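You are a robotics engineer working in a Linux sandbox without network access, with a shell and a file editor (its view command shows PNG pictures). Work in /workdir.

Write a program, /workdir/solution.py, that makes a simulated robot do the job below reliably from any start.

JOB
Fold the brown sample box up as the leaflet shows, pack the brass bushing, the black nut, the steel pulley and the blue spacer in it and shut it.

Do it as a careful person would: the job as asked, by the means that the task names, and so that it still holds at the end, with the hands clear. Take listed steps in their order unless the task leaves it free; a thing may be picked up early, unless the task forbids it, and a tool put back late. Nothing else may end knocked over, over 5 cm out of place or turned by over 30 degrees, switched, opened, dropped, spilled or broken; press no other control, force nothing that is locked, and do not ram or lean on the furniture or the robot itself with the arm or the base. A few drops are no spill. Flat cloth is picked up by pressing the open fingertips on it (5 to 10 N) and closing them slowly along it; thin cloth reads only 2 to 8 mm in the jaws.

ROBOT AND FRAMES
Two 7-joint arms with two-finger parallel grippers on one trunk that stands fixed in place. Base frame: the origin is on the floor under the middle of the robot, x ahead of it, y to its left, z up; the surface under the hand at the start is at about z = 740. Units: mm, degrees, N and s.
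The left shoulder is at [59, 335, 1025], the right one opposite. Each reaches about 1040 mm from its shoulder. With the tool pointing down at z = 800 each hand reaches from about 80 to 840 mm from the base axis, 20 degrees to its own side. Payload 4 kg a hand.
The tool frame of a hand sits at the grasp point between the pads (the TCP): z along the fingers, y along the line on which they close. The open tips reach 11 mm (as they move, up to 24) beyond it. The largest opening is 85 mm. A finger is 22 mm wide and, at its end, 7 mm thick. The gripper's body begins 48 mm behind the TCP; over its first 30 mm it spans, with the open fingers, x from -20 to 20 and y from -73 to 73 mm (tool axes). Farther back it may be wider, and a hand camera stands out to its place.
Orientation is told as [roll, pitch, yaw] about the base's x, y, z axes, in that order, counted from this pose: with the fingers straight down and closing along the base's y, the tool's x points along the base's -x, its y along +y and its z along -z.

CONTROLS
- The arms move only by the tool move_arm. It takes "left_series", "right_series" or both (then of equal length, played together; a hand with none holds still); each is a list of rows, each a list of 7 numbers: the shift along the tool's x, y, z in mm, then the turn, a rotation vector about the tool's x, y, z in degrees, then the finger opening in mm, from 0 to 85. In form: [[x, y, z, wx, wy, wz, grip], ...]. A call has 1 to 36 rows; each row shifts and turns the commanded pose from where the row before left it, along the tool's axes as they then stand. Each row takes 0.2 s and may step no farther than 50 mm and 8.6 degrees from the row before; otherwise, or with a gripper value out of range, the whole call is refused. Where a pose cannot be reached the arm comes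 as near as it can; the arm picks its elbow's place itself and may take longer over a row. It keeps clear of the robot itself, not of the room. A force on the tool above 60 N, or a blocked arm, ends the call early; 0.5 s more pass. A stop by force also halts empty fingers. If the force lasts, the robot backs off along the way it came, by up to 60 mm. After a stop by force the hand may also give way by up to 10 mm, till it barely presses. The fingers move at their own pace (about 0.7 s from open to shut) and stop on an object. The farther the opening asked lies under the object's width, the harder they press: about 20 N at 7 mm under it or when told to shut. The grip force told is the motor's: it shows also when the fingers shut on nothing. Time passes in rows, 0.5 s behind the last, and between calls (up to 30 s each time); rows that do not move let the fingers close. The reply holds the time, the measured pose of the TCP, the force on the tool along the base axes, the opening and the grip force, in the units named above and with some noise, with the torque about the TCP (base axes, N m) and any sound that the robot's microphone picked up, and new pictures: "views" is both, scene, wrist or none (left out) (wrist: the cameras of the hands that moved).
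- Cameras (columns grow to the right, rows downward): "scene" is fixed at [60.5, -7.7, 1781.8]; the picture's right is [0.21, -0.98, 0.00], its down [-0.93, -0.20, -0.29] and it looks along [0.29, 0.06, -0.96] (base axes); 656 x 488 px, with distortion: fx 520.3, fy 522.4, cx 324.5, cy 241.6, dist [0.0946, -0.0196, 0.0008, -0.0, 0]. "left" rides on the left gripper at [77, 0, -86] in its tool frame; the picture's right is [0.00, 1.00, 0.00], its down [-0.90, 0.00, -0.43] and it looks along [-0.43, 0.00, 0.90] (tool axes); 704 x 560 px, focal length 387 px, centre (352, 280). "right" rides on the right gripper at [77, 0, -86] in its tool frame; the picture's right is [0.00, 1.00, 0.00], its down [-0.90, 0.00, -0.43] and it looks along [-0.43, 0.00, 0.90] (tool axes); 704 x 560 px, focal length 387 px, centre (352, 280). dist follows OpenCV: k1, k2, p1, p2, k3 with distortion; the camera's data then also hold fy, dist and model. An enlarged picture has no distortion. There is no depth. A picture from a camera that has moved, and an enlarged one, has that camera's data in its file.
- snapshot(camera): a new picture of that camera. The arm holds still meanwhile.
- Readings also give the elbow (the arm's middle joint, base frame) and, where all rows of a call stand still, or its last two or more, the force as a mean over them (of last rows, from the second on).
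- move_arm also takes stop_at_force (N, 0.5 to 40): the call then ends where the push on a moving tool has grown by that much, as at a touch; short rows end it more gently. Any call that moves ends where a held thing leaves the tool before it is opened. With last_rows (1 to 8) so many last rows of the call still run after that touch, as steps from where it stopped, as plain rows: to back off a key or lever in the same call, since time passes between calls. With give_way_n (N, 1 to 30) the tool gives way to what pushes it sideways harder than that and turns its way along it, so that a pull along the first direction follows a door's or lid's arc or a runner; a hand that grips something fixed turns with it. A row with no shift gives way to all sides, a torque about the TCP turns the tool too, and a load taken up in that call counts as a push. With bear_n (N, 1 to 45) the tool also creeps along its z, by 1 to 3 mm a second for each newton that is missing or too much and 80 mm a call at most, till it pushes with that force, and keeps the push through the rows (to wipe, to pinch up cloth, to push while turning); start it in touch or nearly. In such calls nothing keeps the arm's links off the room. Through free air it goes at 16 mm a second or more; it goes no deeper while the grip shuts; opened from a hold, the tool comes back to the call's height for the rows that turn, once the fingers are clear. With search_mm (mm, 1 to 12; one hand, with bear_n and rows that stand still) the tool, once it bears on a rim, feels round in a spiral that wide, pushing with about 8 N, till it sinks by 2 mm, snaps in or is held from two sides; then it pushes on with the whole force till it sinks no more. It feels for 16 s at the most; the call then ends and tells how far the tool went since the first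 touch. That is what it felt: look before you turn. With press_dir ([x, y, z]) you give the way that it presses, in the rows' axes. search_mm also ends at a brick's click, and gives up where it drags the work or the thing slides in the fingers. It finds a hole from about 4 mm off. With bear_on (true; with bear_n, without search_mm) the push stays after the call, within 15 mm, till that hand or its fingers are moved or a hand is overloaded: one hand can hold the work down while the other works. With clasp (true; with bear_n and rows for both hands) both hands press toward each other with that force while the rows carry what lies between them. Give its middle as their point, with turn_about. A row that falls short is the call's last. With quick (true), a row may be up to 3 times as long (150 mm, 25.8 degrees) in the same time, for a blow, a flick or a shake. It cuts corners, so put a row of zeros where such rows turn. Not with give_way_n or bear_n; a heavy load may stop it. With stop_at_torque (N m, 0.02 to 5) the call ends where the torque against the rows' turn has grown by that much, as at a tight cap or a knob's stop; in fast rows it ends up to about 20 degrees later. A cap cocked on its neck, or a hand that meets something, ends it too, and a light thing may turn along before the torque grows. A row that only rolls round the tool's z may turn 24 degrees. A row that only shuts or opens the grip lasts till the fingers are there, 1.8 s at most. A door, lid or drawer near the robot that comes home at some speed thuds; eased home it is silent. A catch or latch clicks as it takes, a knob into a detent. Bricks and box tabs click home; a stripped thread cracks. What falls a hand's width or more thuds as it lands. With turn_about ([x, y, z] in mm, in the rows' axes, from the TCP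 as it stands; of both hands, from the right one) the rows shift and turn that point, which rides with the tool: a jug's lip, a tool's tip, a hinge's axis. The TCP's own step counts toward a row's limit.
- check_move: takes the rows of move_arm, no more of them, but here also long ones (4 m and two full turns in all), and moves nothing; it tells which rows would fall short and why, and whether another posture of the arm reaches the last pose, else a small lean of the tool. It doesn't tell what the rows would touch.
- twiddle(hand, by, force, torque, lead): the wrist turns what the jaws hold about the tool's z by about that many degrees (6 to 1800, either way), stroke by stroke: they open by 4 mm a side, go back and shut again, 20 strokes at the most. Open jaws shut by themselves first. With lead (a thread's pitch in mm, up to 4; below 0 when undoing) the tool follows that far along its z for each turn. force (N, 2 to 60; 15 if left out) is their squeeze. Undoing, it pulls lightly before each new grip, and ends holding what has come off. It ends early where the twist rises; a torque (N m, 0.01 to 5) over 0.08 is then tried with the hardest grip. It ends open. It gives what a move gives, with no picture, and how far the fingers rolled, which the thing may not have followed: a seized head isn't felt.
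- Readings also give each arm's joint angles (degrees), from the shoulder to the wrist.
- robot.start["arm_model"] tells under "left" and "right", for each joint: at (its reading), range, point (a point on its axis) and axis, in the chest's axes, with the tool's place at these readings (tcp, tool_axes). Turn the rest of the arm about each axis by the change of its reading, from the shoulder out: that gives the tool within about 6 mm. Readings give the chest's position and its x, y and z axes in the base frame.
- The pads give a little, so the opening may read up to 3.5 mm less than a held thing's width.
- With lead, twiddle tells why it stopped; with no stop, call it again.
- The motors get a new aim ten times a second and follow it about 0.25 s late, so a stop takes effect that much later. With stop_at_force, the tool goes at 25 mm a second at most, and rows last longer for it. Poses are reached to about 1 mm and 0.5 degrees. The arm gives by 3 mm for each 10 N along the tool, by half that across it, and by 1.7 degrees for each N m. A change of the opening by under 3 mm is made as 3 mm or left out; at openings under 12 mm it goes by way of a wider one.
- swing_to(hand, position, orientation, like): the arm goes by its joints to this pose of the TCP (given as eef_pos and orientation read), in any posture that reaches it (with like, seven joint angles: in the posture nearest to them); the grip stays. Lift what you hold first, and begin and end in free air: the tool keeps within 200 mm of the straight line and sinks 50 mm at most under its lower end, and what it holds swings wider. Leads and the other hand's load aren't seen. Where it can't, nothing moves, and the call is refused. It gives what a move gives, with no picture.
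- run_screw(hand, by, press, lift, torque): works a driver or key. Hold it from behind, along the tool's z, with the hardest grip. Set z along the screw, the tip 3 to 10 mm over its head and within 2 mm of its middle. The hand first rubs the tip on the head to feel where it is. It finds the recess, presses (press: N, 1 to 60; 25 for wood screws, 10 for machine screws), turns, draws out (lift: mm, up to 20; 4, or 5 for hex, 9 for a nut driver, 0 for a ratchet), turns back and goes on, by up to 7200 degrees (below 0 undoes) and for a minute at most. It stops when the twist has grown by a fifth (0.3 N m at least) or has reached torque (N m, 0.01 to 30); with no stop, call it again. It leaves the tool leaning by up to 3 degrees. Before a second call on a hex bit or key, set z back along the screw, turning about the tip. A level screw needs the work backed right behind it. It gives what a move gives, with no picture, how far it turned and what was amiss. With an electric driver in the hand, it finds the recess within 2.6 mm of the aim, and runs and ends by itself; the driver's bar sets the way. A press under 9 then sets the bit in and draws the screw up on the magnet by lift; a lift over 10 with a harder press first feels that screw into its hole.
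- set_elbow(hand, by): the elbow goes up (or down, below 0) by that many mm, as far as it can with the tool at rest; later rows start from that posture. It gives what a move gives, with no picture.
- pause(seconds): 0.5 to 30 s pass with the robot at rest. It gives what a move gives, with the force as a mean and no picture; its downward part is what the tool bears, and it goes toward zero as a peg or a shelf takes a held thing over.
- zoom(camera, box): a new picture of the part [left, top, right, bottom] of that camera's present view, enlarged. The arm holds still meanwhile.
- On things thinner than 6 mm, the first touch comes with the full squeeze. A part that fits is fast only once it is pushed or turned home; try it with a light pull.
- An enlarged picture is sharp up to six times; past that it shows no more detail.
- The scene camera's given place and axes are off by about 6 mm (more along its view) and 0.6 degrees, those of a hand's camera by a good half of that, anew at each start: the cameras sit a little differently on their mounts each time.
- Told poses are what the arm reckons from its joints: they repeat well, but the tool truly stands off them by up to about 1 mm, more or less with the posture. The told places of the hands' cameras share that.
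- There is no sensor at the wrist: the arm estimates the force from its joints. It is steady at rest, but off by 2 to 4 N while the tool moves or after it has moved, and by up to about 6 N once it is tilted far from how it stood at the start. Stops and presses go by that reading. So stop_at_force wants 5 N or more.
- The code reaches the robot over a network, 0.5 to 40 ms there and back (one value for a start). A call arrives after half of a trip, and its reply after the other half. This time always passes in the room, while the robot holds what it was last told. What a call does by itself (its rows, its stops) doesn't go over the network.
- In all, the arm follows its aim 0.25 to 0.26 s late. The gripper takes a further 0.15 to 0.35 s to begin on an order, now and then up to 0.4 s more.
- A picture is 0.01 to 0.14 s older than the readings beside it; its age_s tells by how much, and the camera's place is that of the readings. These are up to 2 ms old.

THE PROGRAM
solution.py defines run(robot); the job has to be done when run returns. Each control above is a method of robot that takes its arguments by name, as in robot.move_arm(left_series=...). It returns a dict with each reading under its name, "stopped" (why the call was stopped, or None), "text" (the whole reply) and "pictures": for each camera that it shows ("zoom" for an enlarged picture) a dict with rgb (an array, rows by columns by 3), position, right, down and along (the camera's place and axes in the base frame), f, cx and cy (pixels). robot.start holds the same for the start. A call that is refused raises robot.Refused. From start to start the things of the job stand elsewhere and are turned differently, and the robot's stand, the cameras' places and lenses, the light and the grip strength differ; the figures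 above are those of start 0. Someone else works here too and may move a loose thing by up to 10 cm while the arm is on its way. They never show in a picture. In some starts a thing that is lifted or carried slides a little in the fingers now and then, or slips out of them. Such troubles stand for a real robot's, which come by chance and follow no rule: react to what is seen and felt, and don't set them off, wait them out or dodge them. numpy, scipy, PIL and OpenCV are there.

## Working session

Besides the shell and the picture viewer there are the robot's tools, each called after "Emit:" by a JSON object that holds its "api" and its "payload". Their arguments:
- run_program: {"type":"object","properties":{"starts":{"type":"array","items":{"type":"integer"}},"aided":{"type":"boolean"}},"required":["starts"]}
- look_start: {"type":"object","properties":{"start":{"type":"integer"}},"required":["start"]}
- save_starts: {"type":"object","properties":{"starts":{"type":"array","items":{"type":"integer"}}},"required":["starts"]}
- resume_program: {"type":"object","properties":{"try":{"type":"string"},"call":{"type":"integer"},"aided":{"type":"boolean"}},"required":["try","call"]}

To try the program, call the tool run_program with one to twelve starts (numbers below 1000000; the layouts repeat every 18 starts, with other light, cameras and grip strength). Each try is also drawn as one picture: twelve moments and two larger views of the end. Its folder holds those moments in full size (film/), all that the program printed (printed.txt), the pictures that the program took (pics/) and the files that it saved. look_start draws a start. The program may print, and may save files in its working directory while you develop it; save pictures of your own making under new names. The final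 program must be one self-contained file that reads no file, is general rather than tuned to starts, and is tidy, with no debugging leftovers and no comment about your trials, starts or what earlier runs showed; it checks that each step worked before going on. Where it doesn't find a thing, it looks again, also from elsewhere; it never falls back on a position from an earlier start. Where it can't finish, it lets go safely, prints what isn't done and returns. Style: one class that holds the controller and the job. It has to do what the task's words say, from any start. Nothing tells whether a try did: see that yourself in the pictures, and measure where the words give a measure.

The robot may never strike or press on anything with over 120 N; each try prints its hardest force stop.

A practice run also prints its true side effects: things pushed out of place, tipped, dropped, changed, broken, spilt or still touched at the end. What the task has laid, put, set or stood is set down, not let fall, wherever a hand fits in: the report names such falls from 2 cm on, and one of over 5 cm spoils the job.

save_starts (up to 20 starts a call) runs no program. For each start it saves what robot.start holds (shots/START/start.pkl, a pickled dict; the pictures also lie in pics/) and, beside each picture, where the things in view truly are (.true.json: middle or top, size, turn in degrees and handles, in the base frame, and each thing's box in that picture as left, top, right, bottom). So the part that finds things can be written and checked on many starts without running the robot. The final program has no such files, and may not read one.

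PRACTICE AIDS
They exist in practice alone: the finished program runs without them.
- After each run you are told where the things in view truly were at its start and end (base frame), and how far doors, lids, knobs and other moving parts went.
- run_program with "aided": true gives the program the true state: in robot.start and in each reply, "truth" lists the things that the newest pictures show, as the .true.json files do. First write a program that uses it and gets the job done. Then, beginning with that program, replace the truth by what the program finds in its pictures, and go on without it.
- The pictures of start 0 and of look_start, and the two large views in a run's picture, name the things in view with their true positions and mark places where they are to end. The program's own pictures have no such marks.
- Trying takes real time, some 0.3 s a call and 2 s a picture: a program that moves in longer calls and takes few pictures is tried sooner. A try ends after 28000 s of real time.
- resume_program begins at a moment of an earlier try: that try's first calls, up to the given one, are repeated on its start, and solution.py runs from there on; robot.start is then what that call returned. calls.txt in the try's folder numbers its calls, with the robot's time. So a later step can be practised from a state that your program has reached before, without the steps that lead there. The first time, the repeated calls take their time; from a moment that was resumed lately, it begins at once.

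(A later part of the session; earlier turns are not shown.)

```bash
cd /workdir; sed -n 1,420p dev/box.py
```

```text
"""Folds the sample box up as its leaflet shows, packs the four parts in it and shuts it.

Box frame: origin on the table under the middle of the box's floor, x away from the robot, y from the
front wall to the lid, z up. The front hand works on the front wall's side, the back hand on the lid's.
"""
import re
from contextlib import suppress
from functools import partial
from types import SimpleNamespace

import cv2
import numpy as np
from scipy import ndimage, optimize, signal
from scipy.spatial.transform import Rotation

X, Y, Z = np.eye(3)
HANDS = {"left": 1, "right": -1}
SIDES = {"far": 1, "near": -1}
TOOL_AT_ZERO = np.diag([-1.0, 1.0, -1.0])
EASY_POSTURE = [25.0, 24.0, 12.0, 108.0, -8.0, 51.0, -10.0]
OPEN, SHUT = 85.0, 0.0
FINGER_HALF, FINGER_THICK = 11.0, 6.0
CAMERA = np.array([77.0, 0.0, -86.0])
WRIST, NEAREST_WRIST, FARTHEST_WRIST = 311.0, 255.0, 720.0

CARD = 3.0
SIDE_X, BASE_Y, EAR_Y, LID_X, FLAP_Y = 81.6, 76.7, 73.3, 77.5, 267.5
WALL, RIM, INNER, LID, WING, FLAP = 47.8, 6.8, 45.5, 143.0, 39.5, 40.5


def both_halves(half):
    return half + [(-x, y) for x, y in reversed(half)]


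def blank_panels():
    """For each panel: the panel it hangs on, the middle of its crease and its outline in the flat blank."""
    panels = {
        "floor": (None, None, both_halves([(81.6, -76.7), (81.6, 76.7)])),
        "front wall": ("floor", (0, -76.7), both_halves([(83, -76.7), (83, -124.7)])),
        "rim": ("front wall", (0, -124.7), both_halves([(78.5, -124.7), (78.5, -131.5)])),
        "inner wall": ("rim", (0, -131.5), both_halves([(78.5, -131.5), (75.5, -177)])),
        "back wall": ("floor", (0, 76.7), both_halves([(81.5, 76.7), (81.5, 124.5)])),
        "lid": ("back wall", (0, 124.5), both_halves([(77.5, 124.5), (77.5, 267.5)])),
        "flap": ("lid", (0, 267.5), both_halves([(72, 267.5), (61, 308)])),
    }
    for side, sign in SIDES.items():
        for name, parent, (x, y), outline in (
            ("side", "floor", (81.6, 0), [(81.6, -73.3), (129.3, -73.3), (129.3, 73.3), (81.6, 73.3)]),
            ("front ear", side + " side", (0, -73.3),
             [(84, -73.3), (127.3, -73.3), (127.3, -113), (117.5, -132.5), (84, -132.5)]),
            ("back ear", side + " side", (0, 73.3), [(84, 73.3), (127.3, 73.3), (127.3, 110), (117.5, 128), (84, 128)]),
            ("tab", "inner wall", (0, -177), [(28, -177), (62, -177), (60, -180), (30, -180)]),
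            ("wing", "lid", (77.5, 0),
             [(77.5, 131), (82, 131), (94, 138.5), (105.5, 152.5), (117, 175), (117, 246), (77.5, 261)]),
        ):
            panels[f"{side} {name}"] = (parent, (sign * x, y), [(sign * a, b) for a, b in outline])
    return panels


PANELS = blank_panels()

# Warmth is (red - blue) / (red + blue) and light the brightness, both with the bare table as white.
CARD_WARMTH = 0.17
PARTS = {
    "brass bushing": SimpleNamespace(width=26, bore=16, height=20, warmth=(0.25, 1), light=(0, 9), slot=(-30, -26)),
    "black nut": SimpleNamespace(width=40, bore=20, height=17, warmth=(-0.25, -0.03), light=(0, 0.7), slot=(30, -26)),
    "steel pulley": SimpleNamespace(width=44, bore=11, height=18, warmth=(-0.14, -0.02), light=(0.4, 9), slot=(-31, 30)),
    "blue spacer": SimpleNamespace(width=42, bore=26, height=18, warmth=(-1, -0.18), light=(0.15, 9), slot=(31, 30)),
}
MAP_CORNER, MAP_SIZE = np.array([100.0, -640.0]), np.array([800.0, 1280.0])
CELL, FINE_CELL = 4.0, 1.5
GRASP_HEIGHT, OVER_TABLE, OVER_WALL = 5.0, 36.0, 68.0
TRIES = 5


def sin(deg):
    return np.sin(np.radians(deg))


def cos(deg):
    return np.cos(np.radians(deg))


def unit(v):
    return np.asarray(v, float) / np.linalg.norm(v)


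def turn(axis, deg):
    return cv2.Rodrigues(unit(axis) * np.radians(deg))[0]


def span(a, b, step):
    return np.linspace(a, b, max(2, int(np.ceil(abs(b - a) / step)) + 1))


def tool_axes(along, camera):
    z = unit(along)
    x = unit(camera - np.dot(camera, z) * z)
    return np.column_stack([x, np.cross(z, x), z])


def reach(opening):
    """How far the fingertips stand beyond the TCP at this opening."""
    return np.sqrt(57.5 ** 2 - (opening / 2 - 5.5) ** 2) - 33.0


def painted(shape, outlines):
    mask = np.zeros(shape, np.uint8)
    for outline in outlines:
        cv2.fillConvexPoly(mask, cv2.convexHull(np.int32(np.round(outline * 8))), 1, shift=3)
    return mask


def sampled(image, pixels):
    return ndimage.map_coordinates(image, [pixels[..., 1], pixels[..., 0]], order=1, cval=np.nan)


class BoxJob:
    def __init__(self, robot):
        self.robot = robot
        self.state = dict(robot.start)
        self.aim = {hand: self.measured(hand) for hand in HANDS}
        self.grip = {hand: OPEN for hand in HANDS}
        self.white = {}
        self.mount = {hand: np.zeros(6) for hand in HANDS}
        self.table = 740.3
        self.box = {"x": 0.0, "y": 0.0, "yaw": 0.0, "rocked": False, **{name: 0.0 for name in PANELS}}
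        self.parts = dict.fromkeys(PARTS)
        self.packed = set()
        self.clicks = 0
        self.blocked = np.zeros(np.int32(MAP_SIZE / CELL), bool)
        self.edge = self.far_limit = self.site = self.front = self.back = None

    # ------------------------------------------------------------------ controller

    def call(self, name, **arguments):
        reply = getattr(self.robot, name)(**arguments)
        self.state.update(reply)
        self.clicks += reply["text"].count("click")
        return reply

    def measured(self, hand):
        rotation = Rotation.from_euler("xyz", self.state[hand + "_orientation"], degrees=True)
        return np.array(self.state[hand + "_eef_pos"], float), rotation.as_matrix() @ TOOL_AT_ZERO

    @staticmethod
    def other(hand):
        return "right" if hand == "left" else "left"

    def force(self, hand):
        return np.array(self.state[hand + "_contact_force"], float)

    def tip(self, hand):
        p, R = self.measured(hand)
        return p + R[:, 2] * reach(self.grip[hand])

    def deflection(self, hand):
        """How far the work keeps the fingertips from where they are told to be: about 0.6 mm for each N."""
        return self.tip(hand) - self.here(hand)[0]

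    def here(self, hand, shift=(0, 0, 0), opening=None):
        """The commanded pose, shifted. A pose is (fingertip, tool axes, opening)."""
        p, R = self.aim[hand]
        opening = self.grip[hand] if opening is None else opening
        return p + R[:, 2] * reach(opening) + shift, R, opening

    def rows(self, hand, path, step):
        """The rows that lead through the path, each with the pose that it reaches."""
        p, R = self.aim[hand]
        rows = []
        for tip, axes, opening in path:
            shift = tip - axes[:, 2] * reach(opening) - p
            spin = Rotation.from_matrix(R.T @ axes).as_rotvec(degrees=True)
            n = max(1, int(np.ceil(max(np.linalg.norm(shift) / step, np.linalg.norm(spin) / 8))))
            for _ in range(n):
                row = [float(v) for v in (*(R.T @ shift / n), *(spin / n), opening)]
                p, R = p + shift / n, R @ Rotation.from_rotvec(spin / n, degrees=True).as_matrix()
                rows.append((row, (p + R[:, 2] * reach(opening), R, opening)))
        return rows

    def play(self, paths, step=40.0, **options):
        """Leads one or both hands through their poses. Returns whether a touch that was asked for ended it."""
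        while any(paths.values()):
            plan = {hand: self.rows(hand, path, step) for hand, path in paths.items() if path}
            count = min(36, *map(len, plan.values()))
            series = {hand + "_series": [row for row, _ in rows[:count]] for hand, rows in plan.items()}
            stopped = self.call("move_arm", **series, **options)["stopped"]
            where = re.search(r"row (\d+)", stopped or "")
            count = int(where[1]) if where else count
            for hand, rows in plan.items():
                tip, R, self.grip[hand] = rows[count - 1][1]
                self.aim[hand] = tip - R[:, 2] * reach(self.grip[hand]), R
            paths, step = {hand: [pose for _, pose in rows[count:]] for hand, rows in plan.items()}, 1.05 * step
            if stopped:
                idle = {hand: [self.here(hand)] for hand in HANDS if hand not in plan}
                self.aim = {hand: self.measured(hand) for hand in HANDS}
                if "left the tool" in stopped or "stop_at_force" in options:
                    self.play(idle, 6)
                else:
                    raise InterruptedError(stopped)
                if "left the tool" not in stopped:
                    return True
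        return False

    def move(self, hand, path, step=40.0, **options):
        return self.play({hand: path}, step, **options)

    def wait(self, seconds):
        self.call("pause", seconds=seconds)

    def arm(self, hand, joints):
        """Pose of the TCP, and a point and the axis of each joint, at these joint angles."""
        model = self.state["arm_model"][hand]
        R, t, points, axes = np.eye(3), np.array(self.state["chest position"], float), [], []
        for angle, point, axis in zip(np.subtract(joints, model["at"]), model["point"], model["axis"]):
            step = turn(axis, angle)
            points.append(R @ point + t)
            axes.append(R @ unit(axis))
            R, t = R @ step, t + R @ (point - step @ point)
        return R @ model["tcp"] + t, R @ np.transpose(model["tool_axes"]), np.array(points), np.array(axes)

    def posture(self, hand, p, R):
        """Joint angles for a pose, with the elbow over the arm: off the room's walls and the other arm."""
        sign = HANDS[hand]
        elbow = sign * np.clip(130 + 0.5 * sign * (p - 260 * R[:, 2])[1], 250, 380)
        low, high = np.transpose(self.state["arm_model"][hand]["range"])
        joints = np.array(EASY_POSTURE)
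        for _ in range(60):
            tcp, now, points, axes = self.arm(hand, joints)
            error = np.r_[p - tcp, 300 * Rotation.from_matrix(R @ now.T).as_rotvec(),
                          0.1 * (elbow - points[3, 1]), -10 * np.radians(joints[[0, 2]])]
            sway = np.r_[np.cross(axes[:3], points[3] - points[:3])[:, 1], np.zeros(4)]
            J = np.vstack([np.cross(axes, tcp - points).T, 300 * axes.T, 0.1 * sway, 10 * np.eye(7)[[0, 2]]])
            change = np.degrees(np.linalg.solve(J.T @ J + 100 * np.eye(7), J.T @ error))
            joints = np.clip(joints + change * min(1, 20 / np.abs(change).max()), low + 5, high - 5)
            if np.abs(change).max() < 0.1:
                break
        return joints

    def reaches(self, hand, pose):
        tip, R, _ = pose
        shoulder = self.arm(hand, EASY_POSTURE)[2][1]
        return NEAREST_WRIST < np.linalg.norm(tip - WRIST * R[:, 2] - shoulder) < FARTHEST_WRIST

    def swing(self, hand, pose):
        """Goes through free air by the joints, which keeps the elbow from drifting."""
        tip, R, opening = pose
        p = tip - R[:, 2] * reach(opening)
        angles = Rotation.from_matrix(R @ TOOL_AT_ZERO).as_euler("xyz", degrees=True)
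        try:
            stopped = self.call("swing_to", hand=hand, position=p.tolist(), orientation=angles.tolist(),
                                like=self.posture(hand, p, R).tolist())["stopped"]
        except self.robot.Refused:
            self.move(hand, [pose])
            return
        self.aim[hand] = self.measured(hand) if stopped else (p, R)
        if stopped:
            raise InterruptedError(stopped)

    def raised(self, pose, height=None):
        """The pose, lifted to where a swing passes over the box."""
        if height is None:
            height = max(solid[:, 2].max() for solid in self.solids(self.box).values()) - self.table + 60
        tip, R, opening = pose
        return np.array([*tip[:2], max(tip[2], self.table + max(height, 100))]), R, opening

    def travel(self, hand, goal, height=None):
        """Rises, crosses over the box and comes down on the goal."""
        up = self.raised(self.here(hand), height)
        self.move(hand, [up, (*up[:2], goal[2])])
        self.swing(hand, self.raised(goal, height))
        drop = self.raised(goal, height)[0][2] - goal[0][2]
        if drop > 0:
            self.move(hand, [(goal[0] + Z * left, *goal[1:]) for left in span(min(drop, 40), 0, 10)])

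    # ------------------------------------------------------------------ cameras

    def view(self, hand, shot):
        """A hand camera's picture as warmth and light, blanked where the open fingers stand."""
        rgb = cv2.GaussianBlur(shot["rgb"].astype(np.float32), (0, 0), 0.8) + 1
        view = SimpleNamespace(hand=hand, eye=np.array(shot["position"], float), f=shot["f"],
                               axes=np.array([shot["right"], shot["down"], shot["along"]], float),
                               centre=np.array([shot["cx"], shot["cy"]], float))
        if hand not in self.white:
            self.white[hand] = self.table_colour(view, rgb)
        red, green, blue = np.moveaxis(rgb / self.white[hand], 2, 0)
        down, across = (np.indices(red.shape) - view.centre[::-1, None, None]) / view.f
        hidden = (down > 0.12) & (np.abs(across) > 0.29) | (down > 0.62) | self.other_arm(view, red.shape)
        hidden = np.where(hidden, np.nan, 0).astype(np.float32)
        view.warmth, view.light = (red - blue) / (red + blue) + hidden, (red + green + blue) / 3 + hidden
        return view

    def other_arm(self, view, shape):
        hand = self.other(view.hand)
        tip, R = self.tip(hand), self.measured(hand)[1]
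        spine = [(tip - R[:, 2] * d, np.interp(d, [0, 40, 85], [20 + self.grip[hand] / 2, 45, 70])) for d in range(0, 380, 10)]
        spine += [(tip - R[:, 2] * d + R[:, 0] * CAMERA[0], 32) for d in range(100, 220, 20)]
        mask = np.zeros(shape, np.uint8)
        for centre, radius in spine:
            depth = (centre - view.eye) @ view.axes[2]
            if depth > 1.5 * radius:
                cv2.circle(mask, np.int32(self.project(view, centre)).tolist(), int(view.f * radius / depth), 1, -1)
        return mask > 0

    def table_colour(self, view, rgb):
        pixels = self.project(view, self.grid((300, -480), (300, 960), 6))
        colours = np.stack([sampled(rgb[..., k], pixels) for k in range(3)], -1).reshape(-1, 3)
        colours = colours[colours[:, 1] > 0.6 * np.nanpercentile(colours[:, 1], 80)]
        warmth = (colours[:, 0] - colours[:, 2]) / (colours[:, 0] + colours[:, 2])
        return np.median(colours[warmth < np.percentile(warmth, 20) + CARD_WARMTH / 2], 0)

    def look(self, *hands):
        return [self.view(hand, self.call("snapshot", camera=hand)["pictures"][hand]) for hand in hands]

    def project(self, view, points, mount=None):
        shift, spin = np.split((mount or self.mount)[view.hand], 2)
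        seen = ((points - view.eye) @ view.axes.T - shift) @ cv2.Rodrigues(np.radians(spin))[0]
        return view.centre + view.f * seen[..., :2] / np.maximum(seen[..., 2:], 20)

    def grid(self, corner, size, cell):
        x, y = np.meshgrid(*(c + np.arange(0, s, cell) for c, s in zip(corner, size)), indexing="ij")
        return np.stack([x, y, np.full(x.shape, self.table)], -1)

    # ------------------------------------------------------------------ seeing the box

    @staticmethod
    def heading(box):
        return turn(Z, box["yaw"]) * [np.copysign(1, cos(box["yaw"])), 1, 1]

    def at(self, x, y, z=0.0):
        return np.array([self.box["x"], self.box["y"], self.table]) + self.way(x, y, z)

    def way(self, x, y, z=0.0):
        return self.heading(self.box) @ np.array([x, y, z], float)

    def local(self, spot):
        return (np.array([*spot[:2], self.table]) - self.at(0, 0)) @ self.heading(self.box)

    def solids(self, box):
        """Corners of each panel's two faces in the base frame."""
        rock = turn(-X, box["back wall"] * box["rocked"])
        pivot, heading = np.array([0, BASE_Y, CARD / 2]), self.heading(box)
        frames = {"floor": (heading @ rock, heading @ (pivot - rock @ pivot) + [box["x"], box["y"], self.table])}
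        solids = {}
        for name, (parent, crease, outline) in PANELS.items():
            if parent:
                R, t = frames[parent]
                hinge, fold = np.array([*crease, CARD / 2]), turn([crease[1], -crease[0], 0], box[name])
                frames[name] = R @ fold, t + R @ (hinge - fold @ hinge)
            R, t = frames[name]
            solids[name] = np.array([(x, y, z) for z in (0, CARD) for x, y in outline]) @ R.T + t
        return solids

    @staticmethod
    def cardness(view):
        """1 where a picture shows card, -1 where it shows something else, 0 where it is dark or hidden."""
        card = np.interp(view.warmth / CARD_WARMTH, [0.35, 0.65, 2.2, 2.6], [-1, 1, 1, -1])
        return np.nan_to_num(card * (view.light > 0.15))

    def place_box(self, views, turns):
        """Slides and turns the model over the table to where its outline covers the most card."""
        points, half = self.grid(MAP_CORNER, MAP_SIZE, CELL), 100
        maps = [np.nan_to_num(sampled(self.cardness(v), self.project(v, points))) for v in views]
        middle, best = np.array([self.box["x"], self.box["y"]]), -np.inf
        for yaw in self.box["yaw"] + turns:
            solids, score = self.solids({**self.box, "yaw": yaw}).values(), 0
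            for view, card in zip(views, maps):
                cast = [view.eye + (s - view.eye) * (self.table - view.eye[2]) / (s[:, 2:] - view.eye[2]) for s in solids]
                shadow = painted((2 * half + 1,) * 2, [(c[:, 1::-1] - middle[::-1]) / CELL + half for c in cast])
                score = score + signal.fftconvolve(card, shadow[::-1, ::-1], "same")
            if score.max() > best:
                best, found = score.max(), (*points.reshape(-1, 3)[score.argmax(), :2], yaw)
        self.box.update(zip(("x", "y", "yaw"), found))

    def scan_crease(self, views, name):
        """Sets a crease to the angle at which the outline covers the most card, or leaves it where none shows."""
        cards = [self.cardness(view) for view in views]
        options = [{name: angle} for angle in np.arange(-40 * ("ear" in name), 111, 5.0)]
        if name == "front wall":
            options = [{name: angle, "rim": curl, "inner wall": curl}
                       for angle in np.arange(0, 91, 7.5) for curl in (0, 10, 25, 40, 55, 90)]
        if name == "back wall":
            options = [{**option, "rocked": rocked} for option in options[:20] for rocked in (False, True)]

        def cover(option):
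            solids = self.solids({**self.box, **option}).values()
            return sum((card * painted(card.shape, [self.project(view, s) for s in solids])).sum()
                       for view, card in zip(views, cards)) - sum(4 * abs(option[n] - self.box[n]) for n in option)

        self.box.update(max([{}, *options], key=cover))

    def edges(self, view, search):
        """Points on the model's outline in a picture, each with the card's edge that is seen nearest to it."""
        corners = [self.project(view, solid) for solid in self.solids(self.box).values()]
        covered = painted(view.warmth.shape, corners).astype(np.float32)
        rows, first = [], 0
        for pixels in corners:
            hull = cv2.convexHull(np.float32(pixels), returnPoints=False).ravel()
            for a, b in zip(hull, np.roll(hull, -1)):
                count = int(min(np.linalg.norm(pixels[b] - pixels[a]), 800) / 4)
                rows += [(first + a, first + b, (k + 0.5) / count) for k in range(count)]
            first += len(pixels)
        a, b, share = np.transpose(rows)
        a, b, share, pixels = a.astype(int), b.astype(int), share[:, None], np.vstack(corners)
        run = pixels[b] - pixels[a]
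        points, normals = pixels[a] + share * run, run[:, ::-1] * [1, -1] / np.linalg.norm(run, axis=1)[:, None]
        offsets = np.arange(-search, search + 0.1, 0.5)
        across = points[:, None] + offsets[:, None] * normals[:, None]
        inside, outside = (sampled(view.warmth, across + k * normals[:, None]) for k in (-1.5, 1.5))
        drop = (np.clip(inside, 0, CARD_WARMTH) - np.clip(outside, 0, CARD_WARMTH)) / CARD_WARMTH
        keep = (sampled(covered, points + 2 * normals) < 0.1) & np.isfinite(drop).all(1)
        keep &= (sampled(view.light, points + 3 * normals) > 0.3) & (sampled(view.light, points - 4 * normals) > 0.2)
        peak = offsets[np.argmax(np.nan_to_num(drop) * (1 - 0.3 * np.abs(offsets) / search), 1)]
        weight = np.maximum(np.nan_to_num(drop) - 0.25, 0) * (np.abs(offsets - peak[:, None]) <= 2.5)
        gap = (weight * offsets).sum(1) / np.maximum(weight.sum(1), 1e-6)
        seen = weight.max(1) > 0.1
        use = keep & seen
        return SimpleNamespace(a=a[use], b=b[use], share=share[use], normals=normals[use], expected=keep.sum(),
                               points=(points + gap[:, None] * normals)[use], gap=gap[use])
```

```bash
cd /workdir; sed -n 420,800p dev/box.py
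```

```text
    def fit_box(self, views, names=(), calibrate=False):
        """Fits the model's outline to the card's edges and returns the share of it that then lies on them."""
        names = ["x", "y", "yaw", *names]
        hands = list(HANDS) if calibrate else []
        start = np.r_[[self.box[n] for n in names], np.zeros(6 * len(hands))]
        slack = np.r_[100, 100, 100, [10] * (len(names) - 3), ([3] * 3 + [0.35] * 3) * len(hands)]

        def model(values):
            return ({**self.box, **dict(zip(names, values))},
                    {**self.mount, **dict(zip(hands, values[len(names):].reshape(-1, 6)))})

        def misfit(values, found):
            box, mount = model(values)
            corners, gaps = np.vstack(list(self.solids(box).values())), []
            for view, e in zip(views, found):
                pixels = self.project(view, corners, mount)
                gaps.append(((pixels[e.a] + e.share * (pixels[e.b] - pixels[e.a]) - e.points) * e.normals).sum(1))
            return np.r_[np.concatenate(gaps), (values - start) / slack]

        values = start
        for search in (12, 8, 4, 3):
            found = [self.edges(view, search) for view in views]
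            values = optimize.least_squares(misfit, values, bounds=(values - 15, values + 15), loss="cauchy",
                                            f_scale=search / 4, args=(found,), x_scale="jac", max_nfev=8).x
            self.box, self.mount = model(values)
        found = [self.edges(view, 3) for view in views]
        return sum((np.abs(e.gap) < 1.5).sum() for e in found) / max(sum(e.expected for e in found), 50)

    # ------------------------------------------------------------------ seeing the parts and the table

    def part_score(self, part, views, points):
        """How well each point fits the top of a part: by its rim, its bore, the plain face between and its colour."""
        offset = (np.arange(-30, 31)[:, None] + 1j * np.arange(-30, 31)) * FINE_CELL
        radius, radial = np.abs(offset), np.exp(-2j * np.angle(offset))
        face = (radius > part.bore / 2 + 1.5) & (radius < part.width / 2 - 1.5)
        mean = lambda image, shape: signal.fftconvolve(image, shape / np.abs(shape).sum(), "same").real
        score, votes = 0, 0.1
        for view in views:
            pixels = self.project(view, points + part.height * Z)
            warmth, light = sampled(view.warmth, pixels), sampled(view.light, pixels)
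            slope = np.nan_to_num(np.tensordot([1, 1j], np.gradient(np.log(light)), 1))
            edge = slope ** 2 / (np.abs(slope) ** 2 + 0.025 ** 2)
            rim, bore = (np.maximum(mean(edge, radial * np.exp(-(radius - d / 2) ** 2)), 0) for d in (part.width, part.bore))
            colour = mean((part.warmth[0] < warmth) & (warmth < part.warmth[1])
                          & (part.light[0] < light) & (light < part.light[1]), face)
            ground = mean((warmth > -0.035) & (warmth < 1.35 * CARD_WARMTH) & (light > 0.25), np.abs(radius - 36) < 4)
            shown = mean(np.isfinite(light), radius < 26) > 0.99
            shape = np.sqrt(rim * bore) * (1.25 - 0.35 * mean(np.abs(edge), face))
            score = score + shown * (shape + 0.5 * colour * ground - 0.3 * (1 - ground))
            votes = votes + shown
        return cv2.GaussianBlur(score / votes, (0, 0), 0.6)

    def find_parts(self, views, around=None, least=0.52):
        """The places of the parts that the pictures show. Each place goes to the part that fits it best."""
        points = self.grid(MAP_CORNER, MAP_SIZE, FINE_CELL) if around is None else self.grid(around - 160, (320, 320), FINE_CELL)
        distance = lambda spot: np.linalg.norm(points[..., :2] - spot, axis=2)
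        scores, found = {name: self.part_score(part, views, points) for name, part in PARTS.items()}, {}
        self.last_score = {}
        for name, spot in self.parts.items():
            scores[name] *= self.on_map(self.blocked, points) < 0.5
            if spot is not None:
                scores[name] += 0.12 * (distance(spot) < 12)
        while scores:
            name = max(scores, key=lambda n: scores[n].max())
            score = scores.pop(name)
            self.last_score[name] = round(float(score.max()), 2)
            if score.max() > least:
                found[name] = points.reshape(-1, 3)[score.argmax(), :2]
                for rest in scores.values():
                    rest[distance(found[name]) < 30] = 0
        return found

    def track_parts(self, views):
        for name, spot in self.parts.items():
            if spot is not None and name not in self.packed:
                self.parts[name] = self.find_parts(views, spot).get(name, spot)

    def level(self, spot, height):
        return np.array([*spot[:2], self.table + height])

    @staticmethod
    def on_map(cells, spots):
        index = (np.asarray(spots)[..., :2] - MAP_CORNER) / CELL
        return ndimage.map_coordinates(cells.astype(float), np.moveaxis(index, -1, 0), order=1, mode="nearest")

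    def distance_to(self, outlines):
        """For each cell of the table's map, how far it lies from these outlines."""
        cells = [(np.array(outline)[:, 1::-1] - MAP_CORNER[::-1]) / CELL for outline in outlines]
        return CELL * ndimage.distance_transform_edt(1 - painted(np.int32(MAP_SIZE / CELL), cells))

    def map_table(self, views):
        """Marks what is not bare table, and picks the site for the work between the table's edge and the leaflet."""
        points, votes = self.grid(MAP_CORNER, MAP_SIZE, CELL), []
        for view in views:
            shade = np.log(view.light)
            rough = np.abs(cv2.GaussianBlur(shade, (0, 0), 0.7) - cv2.GaussianBlur(shade, (0, 0), 2.5))
            odd = (np.abs(cv2.GaussianBlur(view.warmth, (0, 0), 2)) > 0.03) | (view.light < 0.4) | (rough > 0.035)
            votes.append(sampled(ndimage.maximum_filter(odd, 7) + 0 * rough, self.project(view, points)))
        seen = np.isfinite(votes).sum(0)
        blocked = (np.nansum(votes, 0) > 0.6 * seen) & (self.distance_to(self.solids(self.box).values()) > 16)
        for spot in self.parts.values():
            if spot is not None:
                blocked &= np.linalg.norm(points[..., :2] - spot, axis=2) > 42
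        labels = ndimage.label(blocked)[0]
        blocked &= np.bincount(labels.ravel())[labels] > 40
        self.blocked = blocked | (seen == 0)
        depths, middle = points[blocked & (np.abs(points[..., 1]) < 330), 0], self.at(0, 65)[0]
        self.edge, self.far_limit = depths[depths < middle].max(initial=150), depths[depths > middle].min(initial=850)
        turned = cos(self.box["yaw"]) < 0
        self.front, self.back = ("left", "right") if turned else ("right", "left")
        self.site = {"x": min(max(430.0, self.edge + 170), self.far_limit - 202), "y": 40.0 * HANDS[self.front],
                     "yaw": 180.0 * turned}
        self.note(f"edge {self.edge} far {self.far_limit} site {self.site['x']} {list(self.last_score.values())}")

    def overlook(self):
        """Pictures of the whole table, from both sides and from ahead."""
        views = []
        for x, y, along, camera in ((500, 330, -Z, Y), (540, 160, sin(10) * X - cos(10) * Z, X)):
            for hand, sign in HANDS.items():
                self.travel(hand, (self.level((x, sign * y), 385), tool_axes(along, camera * [1, sign, 1]), OPEN), 300)
            views += self.look(*HANDS)
        return views

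    def survey(self):
        """Finds the blank and the parts. Seen from several sides, the blank also shows how the cameras sit."""
        for _ in range(3):
            views = self.overlook()
            self.place_box(views, np.arange(0, 360, 4.0))
            self.withdraw()
            share = self.fit_box(views + self.look(*HANDS), calibrate=True)
            self.compare((), share)
            if share > 0.85:
                self.parts.update(self.find_parts(views))
                return self.map_table(views)
            self.mount = {hand: np.zeros(6) for hand in HANDS}
        raise RuntimeError("the flat box was not found")

    # ------------------------------------------------------------------ keeping track of the box

    def station(self, hand):
        """A pose clear of the work, from which the hand's camera sees the box over the fingers."""
        middle, sign = self.at(0, 70, 20), HANDS[hand]
        eye = self.level((middle[0], np.clip(middle[1] + sign * 255, -300, 300)), 360)
        R = tool_axes(unit(middle + sign * 50 * Y - eye) * cos(14) + X * sin(14), X)
        return eye - R @ CAMERA + R[:, 2] * reach(OPEN), R, OPEN

    def withdraw(self, *hands):
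        for hand in hands or HANDS:
            if np.linalg.norm(self.here(hand)[0] - self.station(hand)[0]) > 25:
                self.travel(hand, self.station(hand))

    def match_box(self, views, guess, names):
        self.box = dict(guess)
        self.place_box(views, np.arange(-30, 31, 3.0))
        for name in names:
            self.scan_crease(views, name)
        kept = {name: self.box[name] for name in PANELS if name not in names}
        share = self.fit_box(views, [name for name in PANELS if self.box[name] or name in names])
        self.box.update(kept)
        self.compare(names, share)
        return share, self.box

    def observe(self, names=(), earlier=None, hands=tuple(HANDS)):
        """Measures anew where the box stands and how far the named creases are folded. Returns the pictures."""
        guesses = [dict(self.box), earlier or self.box]
        self.withdraw(*hands)
        views = self.look(*hands)
        for last in (len(hands) < 2, True):
            matches = [self.match_box(views, guesses[0], names)]
            if matches[0][0] < 0.88:
                matches += [self.match_box(views, guess, names) for guess in (matches[0][1], guesses[1])]
            share, self.box = max(matches, key=lambda match: match[0])
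            if share > 0.7:
                return views
            if last:
                raise RuntimeError("the box doesn't look as it should")
            views = self.overlook()
            self.withdraw()

    def unmoved(self, hand):
        """Whether this hand's camera shows the box where it was measured."""
        measured, before = dict(self.box), np.array([self.at(0, 0), self.at(0, 200)])
        share = self.fit_box(self.look(hand))
        shift = np.abs([self.at(0, 0), self.at(0, 200)] - before).max()
        self.note(f"confirm {share:.2f} {shift:.1f}")
        self.box = measured
        return share > 0.5 and shift < 5

    def confirm(self, hand):
        if not self.unmoved(hand):
            raise InterruptedError("the box has moved")

    def step(self, what, done, action, *names):
        """Does an action until the pictures show that it is done."""
        for _ in range(TRIES):
            if done():
                return
            self.mark(what)
            earlier = dict(self.box)
            try:
                action()
            except InterruptedError as reason:
                print(f"Interrupted while {what}: {reason}")
                self.let_go()
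            views = self.observe(names, earlier)
            if not done():
                self.track_parts(views)
        if not done():
            raise RuntimeError(f"{what} didn't work")

    def let_go(self):
        """Sets down what a hand holds and lifts both hands off the work."""
        for hand in HANDS:
            if self.holding(hand):
                self.set_down(hand)
            opening = self.grip[hand] if self.state[hand + "_width"] < 2 else min(self.state[hand + "_width"] + 14, OPEN)
            self.move(hand, [self.here(hand, opening=opening)] * 3 + [self.here(hand, Z * 30, opening)], step=6)

    # ------------------------------------------------------------------ hands on the box

    def upright(self, hand, camera, lean=0.0):
        """Tool axes that lean to the hand's own end of the box, with the camera "out" at that end or "far"."""
        out = self.way(0, -1 if hand == self.front else 1)
        return tool_axes(-Z * cos(lean) - out * sin(lean), out if camera == "out" else self.way(1, 0))

    def press(self, hand, pose, force):
        """Comes down on the box with shut fingers and presses on it."""
        lifted = lambda by: (pose[0] + Z * by, *pose[1:])
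        self.travel(hand, lifted(max(self.table + 62 - pose[0][2], 15)))
        if self.move(hand, [lifted(5)], step=5, stop_at_force=10):
            raise InterruptedError("something is under the hand")
        idle, depth = self.force(hand)[2], 0.0
        for _ in range(3):
            missing = force - (self.force(hand)[2] - idle)
            if missing < 3:
                break
            depth += missing / 2.3
            self.move(hand, [lifted(-depth)], step=5)
        self.note(f"press {depth:.1f} tip {self.tip(hand)[2] - pose[0][2]:.1f}")

    def hold(self, hand, x, y, force=20.0, z=CARD, lean=22.0):
        """Holds the box down at this point. While its lid lies flat, it is first brought back to its site."""
        if self.box["back wall"] < 10 and (not self.at_site(3) or any(map(self.in_way, PARTS))):
            self.make_room()
        R = self.upright(hand, "out", lean)
        self.press(hand, (self.at(x, y, z) - R[:, 0] * FINGER_HALF, R, SHUT), force)
        self.confirm(self.other(hand))

    # ------------------------------------------------------------------ parts

    def locate(self, name):
        for _ in range(2):
            if self.parts[name] is None:
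                self.parts[name] = self.find_parts(self.overlook()).get(name)
                self.withdraw()
        if self.parts[name] is None:
            raise RuntimeError(f"the {name} was not found")
        return self.parts[name]

    def spot_part(self, hand, name):
        """Looks at the place where a part should be and returns how far from there it is."""
        before = self.parts[name]
        self.parts[name] = self.find_parts(self.look(hand), before).get(name)
        self.part_note(name)
        return np.inf if self.parts[name] is None else np.linalg.norm(self.parts[name] - before)

    def grasp_for(self, name):
        """The hand and the tool axes that leave the fingers, the gripper's body and its camera the most room."""
        spot, solids = self.parts[name], self.solids(self.box).values()
        hand = "left" if spot[1] > self.site["y"] else "right"
        others = [p for other, p in self.parts.items() if other != name and p is not None]
        low, tall = (self.distance_to([s for s in solids if s[:, 2].max() > self.table + height]) for height in (8, 65))
        fixed = CELL * ndimage.distance_transform_edt(~self.blocked)

        def room(R):
            x, y = R[:2, 0], R[:2, 1]
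            fingers = spot + np.outer([-1, 1], y) * (PARTS[name].width / 2 + 16)
            gaps = [np.linalg.norm(fingers - p, axis=1).min() - 22 for p in others]
            gaps += [*self.on_map(low, fingers) - 8, *self.on_map(tall, [spot - 60 * y, spot + 60 * y, spot + 85 * x]) - 15]
            return min(20, *gaps, *self.on_map(fixed, [spot + 60 * x, *fingers])) + R[0, 0] + 50 * abs(R[2, 2])

        choices = [turn(Z, a) @ tool_axes(-Z, X) for a in range(-90, 91, 30)] + [tool_axes(-Z * cos(16) - X * sin(16), X)]
        choices = [R for R in choices if self.reaches(hand, (self.level(spot, 30), R, SHUT))]
        if not choices:
            raise RuntimeError(f"the {name} is out of reach")
        return hand, max(choices, key=room)

    def holding(self, hand):
        return self.grip[hand] == SHUT and self.state[hand + "_width"] > 12

    def pick(self, name):
        self.locate(name)
        hand, R = self.grasp_for(name)
        width = PARTS[name].width

        def over(height, opening):
            return self.level(self.parts[name], height) + R[:, 2] * (reach(opening) - reach(width)), R, opening

        self.travel(hand, over(140, OPEN))
        for height, opening in ((62, OPEN), (30, width + 24)):
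            if self.spot_part(hand, name) > 20:
                raise InterruptedError("it has moved")
            self.move(hand, [over(height, opening)] * 2, step=15)
        if self.move(hand, [over(GRASP_HEIGHT, width + 24)], step=5, stop_at_force=10):
            raise InterruptedError("the fingers met something")
        self.move(hand, [self.here(hand, opening=SHUT)] * 5)
        self.note(f"width {self.state[hand + '_width']}")
        return hand

    def carry(self, hand, name, route, R=None):
        """Carries a part through these (place, height) points."""
        for spot, height in route:
            self.move(hand, [(self.level(spot, height), self.here(hand)[1] if R is None else R, SHUT)], step=20)
            if not self.holding(hand):
                self.parts[name] = None
                raise InterruptedError(f"the {name} is not in the fingers")

    def set_down(self, hand, floor=0.0):
        """Lowers a part until it stands, and opens the fingers."""
        tip, R, _ = self.here(hand)
        self.move(hand, [(self.level(tip, floor - 1), R, SHUT)], step=4, stop_at_force=6)
        self.note(f"down {self.tip(hand)[2] - self.table:.1f} w {self.state[hand + '_width']}")
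        self.move(hand, [self.here(hand, opening=min(self.state[hand + "_width"] + 8, OPEN))] * 4)
        self.move(hand, [self.here(hand, Z * 70)] + [self.here(hand, Z * 120, OPEN)] * 3, step=15)

    # ------------------------------------------------------------------ making room

    def slide_path(self):
        """Poses of the blank on its way to the site, drawn back where a corner would meet the leaflet."""
        farthest = lambda box: max(solid[:, 0].max() for solid in self.solids(box).values())
        change = {key: self.site[key] - self.box[key] for key in self.site}
        change["yaw"] = (change["yaw"] + 180) % 360 - 180
        path = []
        for t in span(0, 1, 1 / max(4, abs(change["yaw"]) / 2, np.hypot(change["x"], change["y"]) / 8)):
            box = {**self.box, **{key: self.box[key] + t * change[key] for key in change}}
            limit = np.interp(t, [0, 0.3], [max(farthest(self.box), self.far_limit - 20), self.far_limit - 20])
            path.append({**box, "x": box["x"] - max(0.0, farthest(box) - limit)})
        return path

    def room_needed(self):
        """For each cell of the map, how far it lies outside of the room that the blank and the hands need."""
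        site = {**self.box, **self.site}
        work = np.array(both_halves([(150, -225), (150, 325)])) @ self.heading(site)[:2, :2].T + [site["x"], site["y"]]
        return self.distance_to([work] + [solid for box in self.slide_path() for solid in self.solids(box).values()]) - 45

    def in_way(self, name):
        spot = self.parts[name]
        return spot is None or self.on_map(self.room_needed(), [spot])[0] < 0

    def set_aside(self, name):
        spot, points = self.locate(name), self.grid(MAP_CORNER, MAP_SIZE, CELL)[..., :2]
        if not self.in_way(name):
            return
        hand = self.grasp_for(name)[0]
        free = (self.room_needed() > 12) & (CELL * ndimage.distance_transform_edt(~self.blocked) > 65)
        free &= (points[..., 0] > 330) & (points[..., 0] < self.far_limit - 20) & (HANDS[hand] * points[..., 1] > -100)
        for other, p in self.parts.items():
            if other != name and p is not None:
                free &= np.linalg.norm(points - p, axis=2) > 80
        if not free.any():
            raise RuntimeError(f"there is no room for the {name}")
        goal = points[free][np.linalg.norm(points[free] - spot, axis=1).argmin()]
        self.pick(name)
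        self.carry(hand, name, [(self.parts[name], OVER_TABLE), (goal, OVER_TABLE)])
        self.set_down(hand)
        self.parts[name] = goal
        self.spot_part(hand, name)

    def at_site(self, slack=1):
        return (np.hypot(self.box["x"] - self.site["x"], self.box["y"] - self.site["y"]) < 15 * slack
                and abs((self.box["yaw"] - self.site["yaw"] + 180) % 360 - 180) < 4 * slack
                and self.box["x"] < self.far_limit - 187)

    def make_room(self):
        """Sets aside the parts that lie in the way and slides the blank to its site."""
        for _ in range(TRIES):
            for name in PARTS:
                self.step(f"setting the {name} aside", lambda: not self.in_way(name), lambda: self.set_aside(name))
            if self.at_site():
                return
```

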